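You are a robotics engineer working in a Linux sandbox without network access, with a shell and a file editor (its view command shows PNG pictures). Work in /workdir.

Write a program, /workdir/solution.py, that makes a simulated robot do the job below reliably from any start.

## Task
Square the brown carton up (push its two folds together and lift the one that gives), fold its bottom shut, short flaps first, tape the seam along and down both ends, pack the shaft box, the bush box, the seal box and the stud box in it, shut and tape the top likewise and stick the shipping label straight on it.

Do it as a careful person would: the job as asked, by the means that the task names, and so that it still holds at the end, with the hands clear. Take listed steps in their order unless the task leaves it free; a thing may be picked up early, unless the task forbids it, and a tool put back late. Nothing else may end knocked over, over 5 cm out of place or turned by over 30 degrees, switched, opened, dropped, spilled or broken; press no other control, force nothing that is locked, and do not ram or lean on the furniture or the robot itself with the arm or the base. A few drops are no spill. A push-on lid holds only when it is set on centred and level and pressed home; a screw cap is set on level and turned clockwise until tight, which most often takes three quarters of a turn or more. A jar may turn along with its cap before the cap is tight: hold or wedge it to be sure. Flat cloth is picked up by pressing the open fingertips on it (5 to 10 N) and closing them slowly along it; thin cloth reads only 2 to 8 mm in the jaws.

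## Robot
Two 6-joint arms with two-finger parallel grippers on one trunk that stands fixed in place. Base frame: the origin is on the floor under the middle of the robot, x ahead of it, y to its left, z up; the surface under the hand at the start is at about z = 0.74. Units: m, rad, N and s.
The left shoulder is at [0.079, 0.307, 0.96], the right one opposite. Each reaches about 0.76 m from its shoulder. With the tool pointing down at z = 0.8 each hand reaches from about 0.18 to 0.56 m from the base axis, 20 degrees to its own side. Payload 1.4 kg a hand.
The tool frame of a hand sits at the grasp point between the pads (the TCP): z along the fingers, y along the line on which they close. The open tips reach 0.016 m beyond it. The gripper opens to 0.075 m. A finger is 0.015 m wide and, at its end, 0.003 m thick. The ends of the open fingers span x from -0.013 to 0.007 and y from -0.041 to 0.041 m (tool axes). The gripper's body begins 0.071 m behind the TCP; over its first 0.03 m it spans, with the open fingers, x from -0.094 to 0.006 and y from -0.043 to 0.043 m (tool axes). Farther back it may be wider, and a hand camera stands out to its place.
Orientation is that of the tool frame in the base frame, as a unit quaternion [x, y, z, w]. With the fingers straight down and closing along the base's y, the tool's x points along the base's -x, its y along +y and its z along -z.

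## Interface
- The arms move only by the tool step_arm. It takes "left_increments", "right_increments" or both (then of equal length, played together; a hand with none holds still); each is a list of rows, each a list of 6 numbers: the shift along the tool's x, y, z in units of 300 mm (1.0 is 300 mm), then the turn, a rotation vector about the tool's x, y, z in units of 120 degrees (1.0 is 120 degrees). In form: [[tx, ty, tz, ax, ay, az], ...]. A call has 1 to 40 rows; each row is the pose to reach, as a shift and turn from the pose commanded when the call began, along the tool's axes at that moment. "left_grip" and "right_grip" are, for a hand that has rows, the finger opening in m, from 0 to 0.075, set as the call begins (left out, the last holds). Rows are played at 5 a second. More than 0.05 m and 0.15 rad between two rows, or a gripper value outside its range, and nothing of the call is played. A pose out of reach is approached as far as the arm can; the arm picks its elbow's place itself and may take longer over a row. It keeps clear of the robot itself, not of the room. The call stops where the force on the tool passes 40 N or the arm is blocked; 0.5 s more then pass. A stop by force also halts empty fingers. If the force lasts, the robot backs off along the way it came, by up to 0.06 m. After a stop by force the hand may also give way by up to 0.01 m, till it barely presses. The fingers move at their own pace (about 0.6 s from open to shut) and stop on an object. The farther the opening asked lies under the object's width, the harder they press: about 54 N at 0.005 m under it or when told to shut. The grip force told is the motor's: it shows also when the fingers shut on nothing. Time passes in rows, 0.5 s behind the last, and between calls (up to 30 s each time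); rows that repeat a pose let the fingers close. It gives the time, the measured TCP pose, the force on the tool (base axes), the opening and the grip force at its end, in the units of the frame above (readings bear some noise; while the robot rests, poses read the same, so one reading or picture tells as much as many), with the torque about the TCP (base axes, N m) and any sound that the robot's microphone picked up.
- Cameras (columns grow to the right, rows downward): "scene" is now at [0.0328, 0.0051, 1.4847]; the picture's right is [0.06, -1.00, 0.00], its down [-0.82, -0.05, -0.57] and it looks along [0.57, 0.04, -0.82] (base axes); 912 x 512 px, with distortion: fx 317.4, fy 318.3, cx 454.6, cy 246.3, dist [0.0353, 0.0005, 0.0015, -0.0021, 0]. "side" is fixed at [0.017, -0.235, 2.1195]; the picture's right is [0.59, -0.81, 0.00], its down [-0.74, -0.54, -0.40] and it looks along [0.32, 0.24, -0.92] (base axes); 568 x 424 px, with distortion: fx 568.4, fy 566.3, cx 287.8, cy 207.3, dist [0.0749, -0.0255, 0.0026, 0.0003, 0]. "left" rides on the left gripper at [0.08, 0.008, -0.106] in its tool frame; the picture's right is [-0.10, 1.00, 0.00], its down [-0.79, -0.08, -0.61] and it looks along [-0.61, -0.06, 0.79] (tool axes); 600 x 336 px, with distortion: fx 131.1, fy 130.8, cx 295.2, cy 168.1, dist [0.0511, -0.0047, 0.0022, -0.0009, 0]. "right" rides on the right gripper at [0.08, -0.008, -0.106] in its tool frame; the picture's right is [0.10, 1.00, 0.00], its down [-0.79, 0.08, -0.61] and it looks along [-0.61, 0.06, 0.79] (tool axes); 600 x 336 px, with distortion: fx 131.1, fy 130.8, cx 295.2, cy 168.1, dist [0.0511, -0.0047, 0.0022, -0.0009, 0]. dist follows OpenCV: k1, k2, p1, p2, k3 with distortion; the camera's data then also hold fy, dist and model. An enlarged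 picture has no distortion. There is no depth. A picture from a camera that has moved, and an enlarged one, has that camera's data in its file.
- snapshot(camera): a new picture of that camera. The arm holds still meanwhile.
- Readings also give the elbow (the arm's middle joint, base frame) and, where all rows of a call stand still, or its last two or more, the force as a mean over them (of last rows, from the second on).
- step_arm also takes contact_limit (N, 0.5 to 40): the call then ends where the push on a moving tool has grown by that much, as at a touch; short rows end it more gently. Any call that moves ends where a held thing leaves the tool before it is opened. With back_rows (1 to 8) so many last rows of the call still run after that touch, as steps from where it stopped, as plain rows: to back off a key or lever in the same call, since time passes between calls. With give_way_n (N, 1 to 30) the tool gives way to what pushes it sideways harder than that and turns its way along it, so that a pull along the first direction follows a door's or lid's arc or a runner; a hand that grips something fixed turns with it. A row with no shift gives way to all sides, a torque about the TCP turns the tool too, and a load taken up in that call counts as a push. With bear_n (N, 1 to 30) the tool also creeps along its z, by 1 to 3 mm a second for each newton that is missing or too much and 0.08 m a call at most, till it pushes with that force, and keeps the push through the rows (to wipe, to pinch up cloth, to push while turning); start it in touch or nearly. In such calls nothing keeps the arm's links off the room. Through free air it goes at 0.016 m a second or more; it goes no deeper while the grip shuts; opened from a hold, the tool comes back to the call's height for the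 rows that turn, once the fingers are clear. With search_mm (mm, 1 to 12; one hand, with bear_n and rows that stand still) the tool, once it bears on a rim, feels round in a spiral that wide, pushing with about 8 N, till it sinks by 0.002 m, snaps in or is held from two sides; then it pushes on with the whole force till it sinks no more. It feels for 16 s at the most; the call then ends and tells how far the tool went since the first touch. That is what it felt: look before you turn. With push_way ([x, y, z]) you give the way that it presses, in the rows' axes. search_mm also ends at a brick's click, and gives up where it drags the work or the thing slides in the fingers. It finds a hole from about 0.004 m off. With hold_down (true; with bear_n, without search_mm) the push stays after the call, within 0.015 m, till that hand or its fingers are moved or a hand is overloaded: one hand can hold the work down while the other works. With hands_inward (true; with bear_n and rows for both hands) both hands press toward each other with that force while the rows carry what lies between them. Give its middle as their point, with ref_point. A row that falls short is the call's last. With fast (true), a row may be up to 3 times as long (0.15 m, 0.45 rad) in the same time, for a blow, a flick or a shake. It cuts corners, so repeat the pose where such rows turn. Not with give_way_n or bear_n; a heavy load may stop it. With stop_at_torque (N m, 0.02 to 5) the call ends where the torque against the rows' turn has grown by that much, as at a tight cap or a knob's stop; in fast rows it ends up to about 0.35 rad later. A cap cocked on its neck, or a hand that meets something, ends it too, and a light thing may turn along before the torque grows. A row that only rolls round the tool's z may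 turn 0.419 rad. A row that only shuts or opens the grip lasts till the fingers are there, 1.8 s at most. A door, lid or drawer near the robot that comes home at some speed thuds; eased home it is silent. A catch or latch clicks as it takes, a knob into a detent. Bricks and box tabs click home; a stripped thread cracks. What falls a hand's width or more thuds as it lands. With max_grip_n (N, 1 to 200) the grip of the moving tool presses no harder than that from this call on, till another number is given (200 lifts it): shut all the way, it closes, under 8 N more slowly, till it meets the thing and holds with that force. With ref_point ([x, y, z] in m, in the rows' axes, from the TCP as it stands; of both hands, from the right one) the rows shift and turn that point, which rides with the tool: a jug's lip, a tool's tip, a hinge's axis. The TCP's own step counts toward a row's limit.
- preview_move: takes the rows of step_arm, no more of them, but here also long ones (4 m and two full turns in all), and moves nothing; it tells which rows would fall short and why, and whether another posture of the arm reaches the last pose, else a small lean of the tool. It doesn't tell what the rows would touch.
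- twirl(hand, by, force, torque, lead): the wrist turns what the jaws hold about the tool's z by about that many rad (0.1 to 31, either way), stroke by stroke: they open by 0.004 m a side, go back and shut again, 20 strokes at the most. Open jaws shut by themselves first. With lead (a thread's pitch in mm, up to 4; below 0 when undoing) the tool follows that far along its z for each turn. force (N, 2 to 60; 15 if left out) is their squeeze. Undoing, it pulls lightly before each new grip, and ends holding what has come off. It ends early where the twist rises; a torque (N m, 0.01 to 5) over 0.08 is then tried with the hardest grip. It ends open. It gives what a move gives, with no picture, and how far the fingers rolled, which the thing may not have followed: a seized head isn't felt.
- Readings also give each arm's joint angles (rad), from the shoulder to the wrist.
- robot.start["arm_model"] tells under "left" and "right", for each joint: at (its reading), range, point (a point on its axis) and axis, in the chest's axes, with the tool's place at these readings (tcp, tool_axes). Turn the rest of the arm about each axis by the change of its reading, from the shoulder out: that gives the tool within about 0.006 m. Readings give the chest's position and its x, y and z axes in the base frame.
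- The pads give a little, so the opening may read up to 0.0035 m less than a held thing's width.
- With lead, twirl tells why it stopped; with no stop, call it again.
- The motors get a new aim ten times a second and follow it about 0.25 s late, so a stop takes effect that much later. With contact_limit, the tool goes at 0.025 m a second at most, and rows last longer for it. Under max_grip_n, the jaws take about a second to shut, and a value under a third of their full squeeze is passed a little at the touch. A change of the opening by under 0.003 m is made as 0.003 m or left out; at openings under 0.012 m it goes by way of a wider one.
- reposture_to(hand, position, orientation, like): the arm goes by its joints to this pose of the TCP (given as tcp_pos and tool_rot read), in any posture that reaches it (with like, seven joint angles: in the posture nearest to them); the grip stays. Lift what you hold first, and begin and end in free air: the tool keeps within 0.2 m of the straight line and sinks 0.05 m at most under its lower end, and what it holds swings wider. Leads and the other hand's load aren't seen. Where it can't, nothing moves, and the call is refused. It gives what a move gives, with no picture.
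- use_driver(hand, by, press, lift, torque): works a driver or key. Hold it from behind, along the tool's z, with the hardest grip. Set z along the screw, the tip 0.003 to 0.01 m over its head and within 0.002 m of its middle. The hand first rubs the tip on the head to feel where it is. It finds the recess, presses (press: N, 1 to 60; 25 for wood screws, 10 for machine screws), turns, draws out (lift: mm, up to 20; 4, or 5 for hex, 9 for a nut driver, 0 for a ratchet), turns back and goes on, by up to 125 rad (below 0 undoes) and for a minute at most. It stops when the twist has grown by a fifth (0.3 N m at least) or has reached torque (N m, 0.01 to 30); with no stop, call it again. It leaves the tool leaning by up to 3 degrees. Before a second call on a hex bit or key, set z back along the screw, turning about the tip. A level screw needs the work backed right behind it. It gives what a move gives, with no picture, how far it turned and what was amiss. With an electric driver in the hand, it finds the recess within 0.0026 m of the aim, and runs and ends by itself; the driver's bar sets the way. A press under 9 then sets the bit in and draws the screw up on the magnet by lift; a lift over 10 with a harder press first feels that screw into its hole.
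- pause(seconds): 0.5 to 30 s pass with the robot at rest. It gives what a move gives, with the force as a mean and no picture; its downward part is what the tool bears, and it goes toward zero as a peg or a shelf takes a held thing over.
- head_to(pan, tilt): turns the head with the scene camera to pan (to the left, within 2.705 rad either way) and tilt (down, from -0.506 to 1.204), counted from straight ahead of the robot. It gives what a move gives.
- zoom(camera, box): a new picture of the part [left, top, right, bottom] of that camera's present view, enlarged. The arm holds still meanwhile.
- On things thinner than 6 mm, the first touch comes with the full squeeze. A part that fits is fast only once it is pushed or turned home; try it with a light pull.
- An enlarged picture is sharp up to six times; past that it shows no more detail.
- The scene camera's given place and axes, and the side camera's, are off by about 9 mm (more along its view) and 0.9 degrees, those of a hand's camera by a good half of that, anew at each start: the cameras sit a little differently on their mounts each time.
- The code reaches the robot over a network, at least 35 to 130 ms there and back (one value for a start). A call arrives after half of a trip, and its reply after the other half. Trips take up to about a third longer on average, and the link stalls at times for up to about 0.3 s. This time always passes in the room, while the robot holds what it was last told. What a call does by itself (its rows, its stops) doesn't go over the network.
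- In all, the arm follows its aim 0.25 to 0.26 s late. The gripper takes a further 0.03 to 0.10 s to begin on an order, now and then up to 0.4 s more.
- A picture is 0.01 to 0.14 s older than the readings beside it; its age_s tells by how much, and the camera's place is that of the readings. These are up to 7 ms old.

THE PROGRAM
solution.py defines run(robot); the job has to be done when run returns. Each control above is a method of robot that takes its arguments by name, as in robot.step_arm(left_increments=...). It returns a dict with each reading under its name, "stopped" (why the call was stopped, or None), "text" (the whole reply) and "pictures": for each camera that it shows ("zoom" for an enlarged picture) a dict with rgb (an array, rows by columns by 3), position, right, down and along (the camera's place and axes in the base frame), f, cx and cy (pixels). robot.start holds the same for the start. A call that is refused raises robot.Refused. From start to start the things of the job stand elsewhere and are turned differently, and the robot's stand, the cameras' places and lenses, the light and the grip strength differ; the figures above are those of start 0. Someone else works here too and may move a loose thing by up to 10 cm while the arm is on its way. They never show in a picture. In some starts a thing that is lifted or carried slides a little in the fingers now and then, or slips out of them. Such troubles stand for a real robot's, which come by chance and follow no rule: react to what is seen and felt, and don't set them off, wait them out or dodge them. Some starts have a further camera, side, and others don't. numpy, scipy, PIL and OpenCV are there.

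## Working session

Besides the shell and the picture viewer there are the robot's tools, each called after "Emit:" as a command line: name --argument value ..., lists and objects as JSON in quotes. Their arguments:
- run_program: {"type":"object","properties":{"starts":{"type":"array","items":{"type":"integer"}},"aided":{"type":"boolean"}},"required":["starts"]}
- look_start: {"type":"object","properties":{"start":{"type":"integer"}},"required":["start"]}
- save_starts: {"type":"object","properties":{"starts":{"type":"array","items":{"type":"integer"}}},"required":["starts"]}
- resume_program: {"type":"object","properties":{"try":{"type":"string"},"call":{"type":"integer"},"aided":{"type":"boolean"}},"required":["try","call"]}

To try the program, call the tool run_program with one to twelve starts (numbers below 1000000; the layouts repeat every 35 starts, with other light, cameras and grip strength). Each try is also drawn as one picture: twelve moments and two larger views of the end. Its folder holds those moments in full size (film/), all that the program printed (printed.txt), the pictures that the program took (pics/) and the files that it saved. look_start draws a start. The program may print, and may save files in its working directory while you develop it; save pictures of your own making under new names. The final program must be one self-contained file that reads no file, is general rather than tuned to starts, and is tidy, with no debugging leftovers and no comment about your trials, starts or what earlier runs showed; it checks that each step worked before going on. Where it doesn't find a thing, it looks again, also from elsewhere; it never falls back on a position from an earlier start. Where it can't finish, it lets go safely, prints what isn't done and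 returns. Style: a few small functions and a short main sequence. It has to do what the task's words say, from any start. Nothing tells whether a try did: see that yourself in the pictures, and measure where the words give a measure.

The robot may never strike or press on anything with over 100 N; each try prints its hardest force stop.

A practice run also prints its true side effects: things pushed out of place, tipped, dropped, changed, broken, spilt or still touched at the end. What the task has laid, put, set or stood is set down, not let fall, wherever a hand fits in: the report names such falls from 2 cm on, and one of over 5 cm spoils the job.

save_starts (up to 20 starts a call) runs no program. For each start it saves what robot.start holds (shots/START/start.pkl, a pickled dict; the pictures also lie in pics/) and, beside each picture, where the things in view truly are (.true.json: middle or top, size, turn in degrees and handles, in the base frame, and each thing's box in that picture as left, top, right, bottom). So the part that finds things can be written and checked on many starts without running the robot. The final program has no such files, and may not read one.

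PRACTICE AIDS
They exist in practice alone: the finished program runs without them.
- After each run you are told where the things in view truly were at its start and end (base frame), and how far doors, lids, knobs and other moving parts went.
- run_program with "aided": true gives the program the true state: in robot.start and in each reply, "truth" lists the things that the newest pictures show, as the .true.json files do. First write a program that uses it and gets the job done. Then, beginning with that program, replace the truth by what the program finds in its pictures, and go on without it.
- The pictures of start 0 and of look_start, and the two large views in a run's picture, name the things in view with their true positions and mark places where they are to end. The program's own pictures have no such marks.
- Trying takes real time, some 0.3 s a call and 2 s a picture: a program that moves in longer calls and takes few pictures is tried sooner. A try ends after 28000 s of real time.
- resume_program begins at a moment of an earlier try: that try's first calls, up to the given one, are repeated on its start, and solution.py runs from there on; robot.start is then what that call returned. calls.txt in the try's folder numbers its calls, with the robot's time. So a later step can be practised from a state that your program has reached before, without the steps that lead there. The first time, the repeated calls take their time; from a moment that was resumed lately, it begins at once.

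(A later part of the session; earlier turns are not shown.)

```bash
cd /workdir && cat dev/aid.py dev/debug.py dev/dry.py build.py dev/ed.py dev/all.sh
```

```text
# ---- aided perception
def truth(rig, snap=True, at=None, radius=0.2):
    seen = rig.__dict__.setdefault('seen', {})
    t = {x['name'].replace('brown carton ', ''): x for x in rig.now.get('truth', [])}
    if any('wall' in k for k in t):
        for k in [k for k in seen if 'wall' in k]: del seen[k]
    seen.update(t)
    return seen
_plain = Rig.call
def _keeping(self, name, **k):
    truth(self); r = _plain(self, name, **k); truth(self); return r
Rig.call = _keeping
def true_tube(t):
    est = []
    for k in ('left wall', 'right wall', 'back wall'):
        if k not in t: continue
        x = t[k]; c = np.array(x['centre']); a = unit(x['axis']); d = c - x['pivot']; d = unit(d - (d @ a) * a)
        if k == 'back wall': s = 180 - x['now']; l = d; w = turn(a, s - 180) @ l; c = c - 0.087 * w
        else: s = x['now']; w = d if k == 'right wall' else -d; l = turn(a, 180 - s) @ w; c = c + 0.122 * l * (1 if k == 'right wall' else -1)
        est.append(np.r_[c, a, l, w, s])
    if not est: return None
    e = np.mean(est, 0); return dict(c=e[:3], a=unit(e[3:6]), l=unit(e[6:9]), w=unit(e[9:12]), s=e[12])
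def true_pose(x): return flat(*x['centre'][:2], x['yaw'], x['foot_top_z'][0])
def flaps(t): return ' '.join(f"{''.join(w[0] for w in k.split())}={x['now']:.0f}" for k, x in sorted(t.items()) if 'now' in x and abs(x['now']) > 2)
def true_flaps(rig, C, end):
    out = {}
    for k, x in rig.seen.items():
        if k.endswith(end + ' flap'):
            p = put(np.linalg.inv(C), x['pivot'])
            if p[2] > 0.05 and np.linalg.norm(p[:2]) < 0.14: out[('left' if p[1] > 0 else 'right') if k[0] in 'lr' else ('far' if p[0] > 0 else 'near')] = x['now']
    return out
def true_carton(rig, lying=False):
    f = true_tube(rig.seen); C = flat(*f['c'][:2], np.degrees(np.arctan2(-f['l'][0], f['l'][1])))
    return (C @ pose([0, 0.087 * np.cos(np.radians(f['s'])), 0]) if lying else C), f
def true_shear(rig):
    f = true_tube(truth(rig)); return round(f['s'], 1) if f else -1
def off(A, B, period=180): return np.round(np.r_[1000 * (A - B)[:3, 3], wrap(yaw_of(A) - yaw_of(B), period)], 1)
def bad(e, mm, deg): return np.linalg.norm(e[:3]) > mm or abs(e[3]) > deg
def attempt(f, *a):
    try: return f(*a)
    except Trouble as t: log('  VISION trouble', t)
def show(T): return f'({T[0, 3]:.3f} {T[1, 3]:.3f} {yaw_of(T):.0f})'
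_find, _tube, _carton, _held, _label, _laid, _moved, _packed, _share, _roller = find, find_tube, find_carton, find_held_carton, find_label, find_laid_label, has_moved, is_packed, taped_share, find_roller
def find(rig, name):
    T = attempt(_find, rig, name); x = rig.seen.get('red tape gun' if name == 'gun' else name)
    if x is None:
        log(name, 'no truth', T is not None and show(T))
        if T is None: raise Trouble('not found')
        return T
    e = None if T is None else off(T, true_pose(x), 360 if name == 'gun' else 180); log(name, show(true_pose(x)), x['tilt'], 'off', e)
    if T is None or bad(e, 18, 12): log('  VISION BAD', name, rig.n); return note(rig, name, true_pose(x))
    return T
def find_tube(rig):
    r = attempt(_tube, rig); C, f = true_carton(rig, True); e = r and off(r[0], C); log('tube', show(C), round(f['s'], 1), 'off', e, r and round(r[1] - f['s'], 1))
    if abs(f['a'][2]) > 0.3: raise Trouble('carton not lying')
    if r is None or bad(e, 18, 6) or abs(r[1] - f['s']) > 10: log('  VISION BAD tube', rig.n); return note_tube(rig, C, f['s'])
    return r
def find_carton(rig, shape):
    T = attempt(_carton, rig, shape); C, f = true_carton(rig); e = None if T is None else off(T, C); end = shape.split()[0]
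    a = true_flaps(rig, C, end); mine = {k: round(v) for k, v in getattr(rig, 'flaps', {}).items()}
    log('carton', shape, show(C), round(f['c'][2], 3), round(f['s']), 'off', e, {k: round(v) for k, v in a.items()}, list(mine.values()))
    if abs(f['s'] - 90) > 16 or (abs(f['a'][2]) > 0.95) != (shape != 'tipped'): raise Trouble('carton truly in a wrong state')
    if T is None or bad(e, 16, 6): log('  VISION BAD', shape, rig.n); T = note(rig, 'carton', C, shape); rig.flaps = {k: a.get(k, 0) for k in ('left', 'right', 'far', 'near')}
    elif end in CREASE and 'shut' not in shape:
        for k, v in a.items():
            if abs(v - rig.flaps[k]) > 16 and not (k in HANDS and max(a.get('far', 0), a.get('near', 0)) > 30 and min(v, rig.flaps[k]) > 76): log('  VISION BAD flap', k, rig.n); rig.flaps[k] = v
    return T
def find_held_carton(rig, end):
    T = _held(rig, end); C = true_carton(rig)[0]; e = off(T, C); log('held', show(C), 'off', e)
    if bad(e, 16, 6): log('  VISION BAD held', rig.n); return note(rig, 'carton', C, end + ' shut')
    return T
def true_label(rig, z): x = rig.seen['shipping label']; return flat(*x['centre'][:2], x['yaw'] + 90, z), x
def find_label(rig):
    T = attempt(_label, rig); F = true_label(rig, 0.815)[0]; e = None if T is None else off(T, F, 360); log('label', show(F), 'off', e)
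    if T is None or bad(e, 15, 10): log('  VISION BAD label', rig.n); note(rig, 'feeder', moved(F, 0.026 * F[:3, 0] - 0.075 * Z)); rig.places['label'] = T = F
    return T
def find_laid_label(rig, P):
    T = attempt(_laid, rig, P); F, x = true_label(rig, P[2, 3]); e = None if T is None else off(T, F); log('laid', show(F), x['tilt'], x['foot_top_z'], 'off', e, 'true from aim', off(F, P))
    if T is None or bad(e, 15, 8): log('  VISION BAD laid', rig.n); return F @ pose(R=turn(Z, 180 * (abs(wrap(yaw_of(F) - yaw_of(P))) > 90)))
    return T
def has_moved(rig, hand, name):
    r = _moved(rig, hand, name); x = rig.seen.get('red tape gun' if name == 'gun' else name); d = x and round(1000 * gap(true_pose(x), rig.places[name])[0]); log('has_moved', name, r, d)
    if x and r != (d > 22): log('  VISION BAD moved', rig.n)
    return r or bool(x) and d > 22
def is_packed(rig, C, name):
    r = _packed(rig, C, name); keep_case(rig, 'packed ' + name, rig.left_picture, C); case(rig, 'packed', put(C, 0.05 * Z), 0.2); K = true_carton(rig)[0]
    for n in BOXES: log('  in', n, put(np.linalg.inv(K), rig.seen[n]['centre']), round(wrap(rig.seen[n]['yaw'] - yaw_of(K), 180)), rig.seen[n]['tilt'])
    p = put(np.linalg.inv(K), rig.seen[name]['centre']); true = abs(p[0]) < WIDTH and abs(p[1]) < LENGTH; log('is_packed', name, r, true, 'carton moved', off(K, C))
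    if r != true: log('  VISION BAD packed', rig.n)
    return r or true
def taped_share(rig, C, end):
    r = _share(rig, C, end); keep_case(rig, 'taped', rig.picture, C); a = true_flaps(rig, C, end); log('taped share', round(r, 2), a)
    return max(r, min(a.get('far', 0), a.get('near', 0)) > 80)
def true_gun(rig):
    G = rig.at('right') @ np.linalg.inv(TAPING_GRASP)
    x = truth(rig).get('red tape gun')
    if not x: return None
    c = put(G, [0, 0, 0.029]); h = put(G, [-0.0935, -0.0168, 0.029])
    R = Rotation.align_vectors([np.subtract(x['handles'][0], x['centre']), G[:3, 2]], [h - c, G[:3, 2]], weights=[100, 0.001])[0].as_matrix()
    return np.array(x['centre']) + R @ (put(G, ROLLER) - c), put(G, ROLLER)
def find_roller(rig, guess):
    r = _roller(rig, guess); keep_case(rig, 'roller', rig.picture, guess); g = true_gun(rig)
    if g and r: log('   roller off', np.round(1000 * r[0] @ (r[1] - g[0])))
    return r
def turn_report(rig, stage):
    f = true_tube(truth(rig)); C, p, a = stage
    return f and (put(np.linalg.inv(C), f['c']), round(f['s']), 'axis', C[:3, :3].T @ f['a'], [put(np.linalg.inv(C), tip_of(rig.at(h))) - p for h in HANDS])
def roller_report(rig, C, end):
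    g = true_gun(rig); t = truth(rig, False); f = true_tube(t)
    if g is None: return ''
    mm = lambda p: ((put(np.linalg.inv(C), p) - (CREASE[end] + 0.0035) * Z) * 1000).round().astype(int).tolist()
    return f"true {mm(g[0])} read {mm(g[1])} box {mm(f['c'])[:2] if f else ''}"
def case(rig, name, point, radius):
    look(rig, np.asarray(point, float), radius)
    keep_case(rig, name, rig.picture)

import inspect
SNAP = {'bend', 'roll', 'hold_down', 'lower_box', 'take_label', 'press_label', 'turn_over', 'leave'}
_traced = Rig.call
def _trace(self, name, **k):
    r = _traced(self, name, **k)
    if name not in ('step_arm', 'pause'): return r
    who = [f.function for f in inspect.stack(0)[1:12] if f.function not in ('call', 'play', 'move', '<lambda>', '<genexpr>', 'run', '<module>')]
    t = {x['name'].replace('brown carton ', ''): x for x in r.get('truth', [])}; f = true_tube(t) or true_tube(self.seen)
    C = flat(*f['c'][:2], np.degrees(np.arctan2(-f['l'][0], f['l'][1]))) if f else pose()
    mm = lambda p: np.round(np.asarray(p) * 1000).astype(int).tolist()
    hands = ' '.join(f"{h[0].upper()}{mm(put(np.linalg.inv(C), tip_of(self.at(h))))}F{np.round(C[:3, :3].T @ self.force(h)).astype(int).tolist()}o{1000 * self.opening(h):.0f}" for h in HANDS if h + '_increments' in k or name == 'pause')
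    things = ' '.join(f"{n[:4]}{mm(t[n]['centre'])}/{t[n]['yaw']:.0f}/{t[n]['tilt']}" for n in (*BOXES, 'shipping label', 'red tape gun') if n in t and np.linalg.norm(np.subtract(t[n]['centre'], self.__dict__.setdefault('was', {}).get(n, 0))) > 0.0015 and not self.was.update({n: t[n]['centre']}))
    print(self.n, f"{r['time']:.0f}", '<'.join(who[:3]), f"C{mm(f['c']) if f else ''}/{yaw_of(C):.0f}/{np.degrees(np.arccos(min(1, abs(f['a'][2])))) if f else 0:.0f}", flaps({a: b for a, b in t.items() if a[:2] != 'le' or 'flap' in a if a[:7] != 'right w'}), hands, things, r.get('heard') or '', (r['stopped'] or '')[:70], file=open('t.txt', 'a'))
    if SNAP & set(who[:3]) and 'travel' not in who and self.n - getattr(self, 'snapped', 0) > 2:
        hand = 'right' if 'roll' in who or 'take_label' in who else 'left'
        point = tip_of(self.at(hand)) if {'slide_box', 'take_label', 'press_label'} & set(who) else put(C, [0, 0, f['c'][2] - TABLE + 0.05])
        keep = self.now.get('truth'); case(self, 'snap', point, 0.2); self.snapped = self.n
    return r
Rig.call = _trace


# ---- development only
import pickle, time, traceback
from PIL import Image
np.set_printoptions(precision=3, suppress=True, linewidth=200)
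T0 = time.time()
def log(*a): print(*a, file=open('o.txt', 'a'))
def shot(rig, name, camera='scene'):
    Image.fromarray(rig.call('snapshot', camera=camera)['pictures'][camera]['rgb']).save(name + '.png')
_call = Rig.call
def call(self, name, **k):
    self.n = getattr(self, 'n', 0) + 1; r = _call(self, name, **k)
    for camera, picture in (r.get('pictures') or {}).items():
        self.picture = picture
        if camera == 'left': self.left_picture = picture
    short = [v for a, v in r.items() if 'out of reach' in a]
    if r.get('stopped') or short: log('  STOP', self.n, str(r['stopped'])[:100], [x[:100] for x in short])
    return r
Rig.call = call
def keep_case(rig, name, picture, extra=None):
    with open('cases.pk', 'ab') as f: pickle.dump((name, rig.n, picture, dict(getattr(rig, 'seen', {})), {h: (rig.at(h), rig.opening(h)) for h in HANDS}, extra, (rig.mount, rig.grey)), f)
def keep_match(looks, view, values, quality, shown):
    name = next(k for k, v in LOOKS.items() if v is looks); keep_case(RIG, 'fit ' + name, RIG.picture, (values, quality, shown)); return f'{name} @{RIG.n}'
def keep_plate(*a): return ''
for _name in ('truth', 'flaps', 'true_shear', 'turn_report', 'roller_report'): globals().setdefault(_name, lambda *a: '')
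def run(robot):
    global STEPS, RIG
    RIG = rig = Rig(robot); states = {}
    if 'choose' in globals(): STEPS = choose(rig) or STEPS
    if FROM:
        states = {k: v for k, v in pickle.load(open(f'/workdir/runs/{FROM}/steps.pk', 'rb')).items() if k <= FIRST}
        state = pickle.loads(states[FIRST]); state['now'].update(rig.now); rig.__dict__.update(state)
    def keep(i):
        states[i] = pickle.dumps({**{k: v for k, v in rig.__dict__.items() if k not in ('robot', 'picture', 'left_picture')}, 'now': {k: v for k, v in rig.now.items() if k not in ('pictures', 'text')}})
        pickle.dump(states, open('steps.pk', 'wb'))
    for i, (name, step) in list(enumerate(STEPS))[FIRST:LAST + 1]:
        keep(i); log(f'== {i} {name}: call {getattr(rig, "n", 0)} t {rig.now["time"]:.0f} cpu {time.process_time():.0f} real {time.time() - T0:.0f}')
        try: step(rig)
        except Exception:
            log(traceback.format_exc()[-900:]); shot(rig, f'fail{i}')
            try: let_go(rig)
            except Exception: log(traceback.format_exc()[-400:]); return
            if i < 9: return
    keep(i + 1); log(f'== {i + 1} end: call {rig.n} t {rig.now["time"]:.0f} real {time.time() - T0:.0f}')
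    if 'extra' in globals(): extra(rig)
IDS = {0: (0.715, 0.474), 1: (0.628, 0.256), 2: (0.681, 0.296), 3: (0.618, 0.419), 4: (0.514, 0.372), 5: (0.657, 0.217), 6: (0.479, 0.432), 7: (0.678, 0.203), 8: (0.653, 0.43), 9: (0.573, 0.331), 10: (0.731, 0.395), 11: (0.6, 0.187), 12: (0.474, 0.52), 13: (0.656, 0.513), 14: (0.576, 0.382), 15: (0.595, 0.473), 16: (0.575, 0.201), 17: (0.651, 0.368), 18: (0.563, 0.183), 19: (0.605, 0.214), 20: (0.662, 0.332), 21: (0.704, 0.321), 22: (0.412, 0.265), 23: (0.738, 0.358), 24: (0.559, 0.278), 25: (0.53, 0.38), 26: (0.72, 0.479), 27: (0.393, 0.534), 28: (0.616, 0.397), 29: (0.576, 0.41), 30: (0.654, 0.459), 31: (0.648, 0.315), 32: (0.541, 0.229), 33: (0.555, 0.318), 34: (0.573, 0.582)}
def layout(rig):
    c = truth(rig)['shaft box']['centre'][:2]; return min(IDS, key=lambda s: np.hypot(*np.subtract(IDS[s], c)))
"""dry.py [noise] layouts... : runs the job on an ideal robot and reports reach and clearance."""
import sys, time, traceback, inspect
exec(open('/workdir/dev/lib.py').read())
exec('def true_tube' + open('/workdir/dev/aid.py').read().split('def true_tube')[1].split('def true_pose')[0])
def true_pose(x): return flat(*x['centre'][:2], x['yaw'], x['foot_top_z'][0])
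def show(T): return f'({T[0,3]:.2f},{T[1,3]:.2f},{yaw_of(T):.0f})'
LAY = pickle.load(open('/workdir/dev/layouts.pk', 'rb'))
class Robot:
    def __init__(s, start):
        s.start = start; s.T = {h: pose(start[h + '_tcp_pos'], Rotation.from_quat(start[h + '_tool_rot']).as_matrix()) for h in HANDS}
        s.open = {h: 0.075 for h in HANDS}; s.t = 0; s.width = 0; s.worst = {}; s.cpu = time.process_time()
    def reply(s):
        r = {'stopped': None, 'time': s.t}
        for h in HANDS: r.update({h + '_tcp_pos': s.T[h][:3, 3], h + '_tool_rot': Rotation.from_matrix(s.T[h][:3, :3]).as_quat(), h + '_opening': s.open[h]})
        return r
    def flag(s, what, v):
        who = [f.function for f in inspect.stack(0)[2:9] if f.function not in ('call', 'play', 'move', 'step_arm', 'track', 'shift', '<lambda>', 'grip', 'wrapped')][:2]
        k = (what, '<'.join(who)); s.worst[k] = min(v, s.worst.get(k, 9))
    def step_arm(s, **a):
        rows = {}
        for h in HANDS:
            if h + '_grip' in a: s.open[h] = max(a[h + '_grip'], s.width if a[h + '_grip'] == 0 else 0)
            if h + '_increments' not in a: continue
            inc = np.array(a[h + '_increments']); P = [s.T[h] @ pose(r[:3] * 0.3, Rotation.from_rotvec(r[3:] * np.radians(120)).as_matrix()) for r in inc]
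            if any(d > 0.05 or g > 0.15 for d, g in map(gap, [s.T[h]] + P, P)): s.flag('STEP', -1)
            rows[h] = P; s.T[h] = P[-1]; n = len(P)
        balls = {}
        for h in HANDS:
            q = np.array([joints(h, T) for T in rows.get(h, [s.T[h]])]); balls[h] = arm_balls(h, q, s.rig.riding(h, s.open[h]))
            if h not in rows: continue
            m = np.minimum(q - LOW, HIGH - q).min(0)
            if m.min() < -0.03: s.flag(f'{h[0]} joint{m.argmin() + 1}', m.min())
            for name, bl in [('body', BODY)] + list(s.rig.blocks.items()):
                if name in ('carton', 'table') or name == s.target: continue
                c = clearance(balls[h], bl).min()
                if c < (-0.006 if name == 'body' else -0.002): s.flag(f'{h[0]} {name}', c)
        c = min(clearance(balls['left'][min(i, len(balls['left']) - 1)][None], [], balls['right'][min(i, len(balls['right']) - 1)])[0] for i in range(0, n, 2))
        if c < 0.005: s.flag('arms', c)
        s.t += n / 5 + 0.6; return s.reply()
    def pause(s, seconds): s.t += seconds; return s.reply()
    def head_to(s, **a): s.t += 1; return s.reply()
def jitter(T, d, a): return pose(T[:3, 3] + NOISE * np.r_[RNG.uniform(-d, d, 2), 0], turn(Z, NOISE * RNG.uniform(-a, a)) @ T[:3, :3])
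def find(rig, name): return note(rig, name, rig.places[name])
def has_moved(rig, hand, name): return False
def find_carton(rig, shape): rig.flaps = find_flaps(rig, None, shape.split()[0]); return note(rig, 'carton', rig.places['carton'], shape)
def find_held_carton(rig, end): return find_carton(rig, end + ' shut')
def is_packed(*a): return True
def taped_share(*a): return 1
def find_laid_label(rig, P): return P
def find_tube(rig): return note_tube(rig, rig.places['carton'], rig.shear)
def true_shear(rig): return rig.shear
def find_roller(rig, guess): return None
def find_packed(*a): pass
def find_flaps(rig, C, end): return dict(rig.__dict__.setdefault('bent', {}).get(end, dict(left=0, right=0, far=0, near=0)))
def _bent(rig, on, spans, *a):
    who = inspect.stack(0)[2]; end = who.frame.f_locals['end']; a = find_flaps(rig, None, end)
    a.update(dict(far=50, near=50) if 'long' in who.function else dict(near=40) if on.__name__ == 'trap' else dict(left=90, right=90)); rig.bent[end] = a
def turn_report(*a): pass
def tape_shot(*a): pass
def flaps(*a): pass
def truth(*a): pass
Rig.anchor = lambda s, h: s.adrift.discard(h)
Rig.allows = lambda *a: True
def span(rig): rig.sp = getattr(rig, 'sp', 0.1) - 0.002; return rig.sp
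def roller_report(*a): return ''
def find_label(rig): return rig.places['label']
def find_held_label(rig, P): return P
def wrap_fn(name, before=None, after=None):
    f = globals()[name]
    def wrapped(rig, *a, **k):
        if before: before(rig, *a)
        r = f(rig, *a, **k)
        if after: after(rig, *a)
        return r
    globals()[name] = wrapped
def _p(rig, hand, name, grasp, width, *a): rig.robot.width = width; rig.robot.target = name; rig.robot.count[name] = rig.robot.count.get(name, 0) + 1
wrap_fn('pick', _p, lambda rig, *a: setattr(rig.robot, 'width', 0))
wrap_fn('tape_left_end', lambda rig, *a: setattr(Rig, 'heard', property(lambda s: 'snap', lambda s, v: None)))
def _d(rig, start, goal, *a):
    rig.robot.count['drag'] = rig.robot.count.get('drag', 0) + 1; rig.places['carton'] = jitter(goal, 0.015, 3)
wrap_fn('drag', None, _d)
wrap_fn('turn_over', None, lambda rig, *a: rig.places.update(carton=jitter(rig.places['carton'], 0.008, 3)))
wrap_fn('bend', None, _bent)
Stroke.touch = lambda s, *a: s.roll(*a)
wrap_fn('crack_open', None, lambda rig, *a: setattr(rig, 'shear', 45))
wrap_fn('lift_fold', None, lambda rig, C, angles: setattr(rig, 'shear', min(90, angles[-1])))
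wrap_fn('fold_short_flaps', None, lambda rig, *a: rig.places.update(carton=jitter(rig.places['carton'], 0.015, 3)))
if 'slide_box' in globals():
    def _s(rig, name, place, *a): os.environ.get('V') and print(' slide', name, show(rig.places[name]), show(place)); rig.robot.count['slide'] = rig.robot.count.get('slide', 0) + 1; note(rig, name, jitter(place, 0.01, 8))
    wrap_fn('slide_box', lambda rig, name, *a: setattr(rig.robot, 'target', name), _s)
wrap_fn('swing_poses_', None) if 0 else 0
wrap_fn('swing_to', lambda rig, *a: rig.robot.count.update(swing=rig.robot.count.get('swing', 0) + 1))
wrap_fn('take_label', lambda rig, *a: setattr(rig.robot, 'target', 'feeder'))
def setup(s):
    start = pickle.load(open(f'/workdir/shots/{s}/start.pkl', 'rb')); robot = Robot(start); rig = robot.rig = Rig(robot); robot.target = None; robot.count = {}
    t = {k.replace('brown carton ', ''): v for k, v in LAY[s].items()}
    fs = glob.glob(f'/workdir/runs/064_start{s}/data.pk')
    if fs: T, d = pickle.load(open(fs[0], 'rb')); t.update({k.replace('brown carton ', ''): v for k, v in T.items()})
    near, right, left, foot, a, b = TABLES2[s]
    if s not in (0, 1, 2, 3, 4, 5, 7, 8, 10, 12, 13, 14, 19, 21, 23, 24, 25, 26, 34): right = left - 1.29; a, b = TABLES[s][4:] if s in TABLES else (-0.22, 0.22)
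    rig.table = block(pose(), [near, right, -2], [near + 0.7, left, 0]); rig.blocks['table'] = [block(pose(), [near - 0.02, right, 0.6], [1.2, left, TABLE])]
    rig.blocks['leaflet'] = [block(pose([foot - 0.005, 0, TABLE], turn(Y, 12)), [0, a - 0.01, 0], [0.12, b + 0.01, 0.29])]
    lb = t['shipping label']; rig.places['label'] = flat(*lb['centre'][:2], lb['yaw'] + 90, 0.815); note(rig, 'feeder', flat(*lb['centre'][:2], lb['yaw'] + 90) @ pose([0.026, 0, 0]))
    f = true_tube(t); note_tube(rig, flat(*f['c'][:2], np.degrees(np.arctan2(-f['l'][0], f['l'][1]))) @ pose([0, 0.087, 0]), 0)
    rig.places['gun home'] = note(rig, 'gun', true_pose(t['red tape gun']) if 'red tape gun' in t else flat(lb['centre'][0] + 0.05, lb['centre'][1] + 0.17, 0))
    for b in BOXES: note(rig, b, true_pose(t[b]))
    rig.retire(); rig.shear = 0
    return rig
TABLES, TABLES2 = (pickle.load(open(f'/workdir/dev/tables{k}.pk', 'rb')) for k in ('', '2'))
import os
log = lambda *a: (a[0] == 'no way' or a[0] == 'left in the way' and a[1]) and print(*a)
if os.environ.get('NOLEAD'): STIFFNESS = STIFFNESS * 1000
if __name__ == '__main__':
    NOISE = float(sys.argv[1]); last = int(sys.argv[2])
    for s in map(int, sys.argv[3:]) if sys.argv[3:] else range(35):
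        RNG = np.random.default_rng(s); t0 = time.process_time(); rig = setup(s); err = ''
        for i, (name, step) in list(enumerate(STEPS))[1:last + 1]:
            rig.robot.target = None
            try: step(rig)
            except Trouble as e: err = f'FAIL {i} {e} @' + '<'.join(f.name for f in traceback.extract_tb(e.__traceback__)[::-1][:4] if f.name != 'wrapped'); break
        R = rig.robot
        print(s, f't {R.t:.0f} cpu {time.process_time() - t0:.0f}', {k[:4]: v for k, v in R.count.items()}, *(show(rig.places[k]) for k in ('squaring', 'station', 'bench', 'bottom taping') if k in rig.places), err,
              '; '.join(f'{k[0]} {v:.3f} {k[1]}' for k, v in R.worst.items()), flush=True)
"""build.py final | [aid] [RUN FIRST] [to LAST] [+file]"""
import sys, glob, pickle, re
a = sys.argv[1:]
parts = sorted(glob.glob('/workdir/src/*.py'))
text = lambda fs: ''.join(open(f).read() for f in fs)
if a == ['final']:
    s = re.sub(r'^ *log\(.*\n', '', text(parts), flags=re.M)
else:
    extra = [x[1:] for x in a if x[0] == '+']; a = [x for x in a if x[0] != '+']
    aid = 'aid' in a; a = [x for x in a if x != 'aid']; last = 99
    if 'to' in a: last = int(a[a.index('to') + 1]); a = a[:a.index('to')]
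    run = (a[0] if '_' in a[0] else glob.glob(f'/workdir/runs/{int(a[0]):03d}_*')[0].split('/')[-1]) if a else None; first = int(a[1]) if a else 0
    k = next(i for i, f in enumerate(parts) if 'e_job' in f)
    s = text(parts[:k] + ['/workdir/dev/aid.py'] * aid + parts[k:] + ['/workdir/dev/debug.py'] + extra) + f'FROM, FIRST, LAST = {run!r}, {first}, min({last}, len(STEPS) - 1)\n'
    if run: print(run, 'call', pickle.loads(pickle.load(open(f'/workdir/runs/{run}/steps.pk', 'rb'))[first])['n'])
open('/workdir/solution.py', 'w').write(s); compile(s, 'solution.py', 'exec')
K, B, T, S, J = (f'/workdir/src/{n}.py' for n in ('a_kin', 'b_rig', 'c_things', 'd_see', 'e_job'))
def sub(f, a, b):
    s = open(f).read(); assert s.count(a) == 1, (a, s.count(a)); open(f, 'w').write(s.replace(a, b))
def cut(f, start, stop, new=''):
    s = open(f).read(); assert s.count(start) == 1, (start, s.count(start)); i = s.index(start); k = s.index(stop, i + len(start)) if stop else len(s)
    open(f, 'w').write(s[:i] + new + s[k:])
#!/bin/bash
# all.sh noise last
cd /workdir; export OMP_NUM_THREADS=1 OPENBLAS_NUM_THREADS=1
python3 dev/dry.py $1 $2 $(seq 0 2 34) > /tmp/d1.txt 2>&1 &
python3 dev/dry.py $1 $2 $(seq 1 2 33) > /tmp/d2.txt 2>&1; wait; cat /tmp/d1.txt /tmp/d2.txt | sort -n | sed "s/[{}']//g; s/<<lambda>//g; s/<<module>//g" | cut -c1-260
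```

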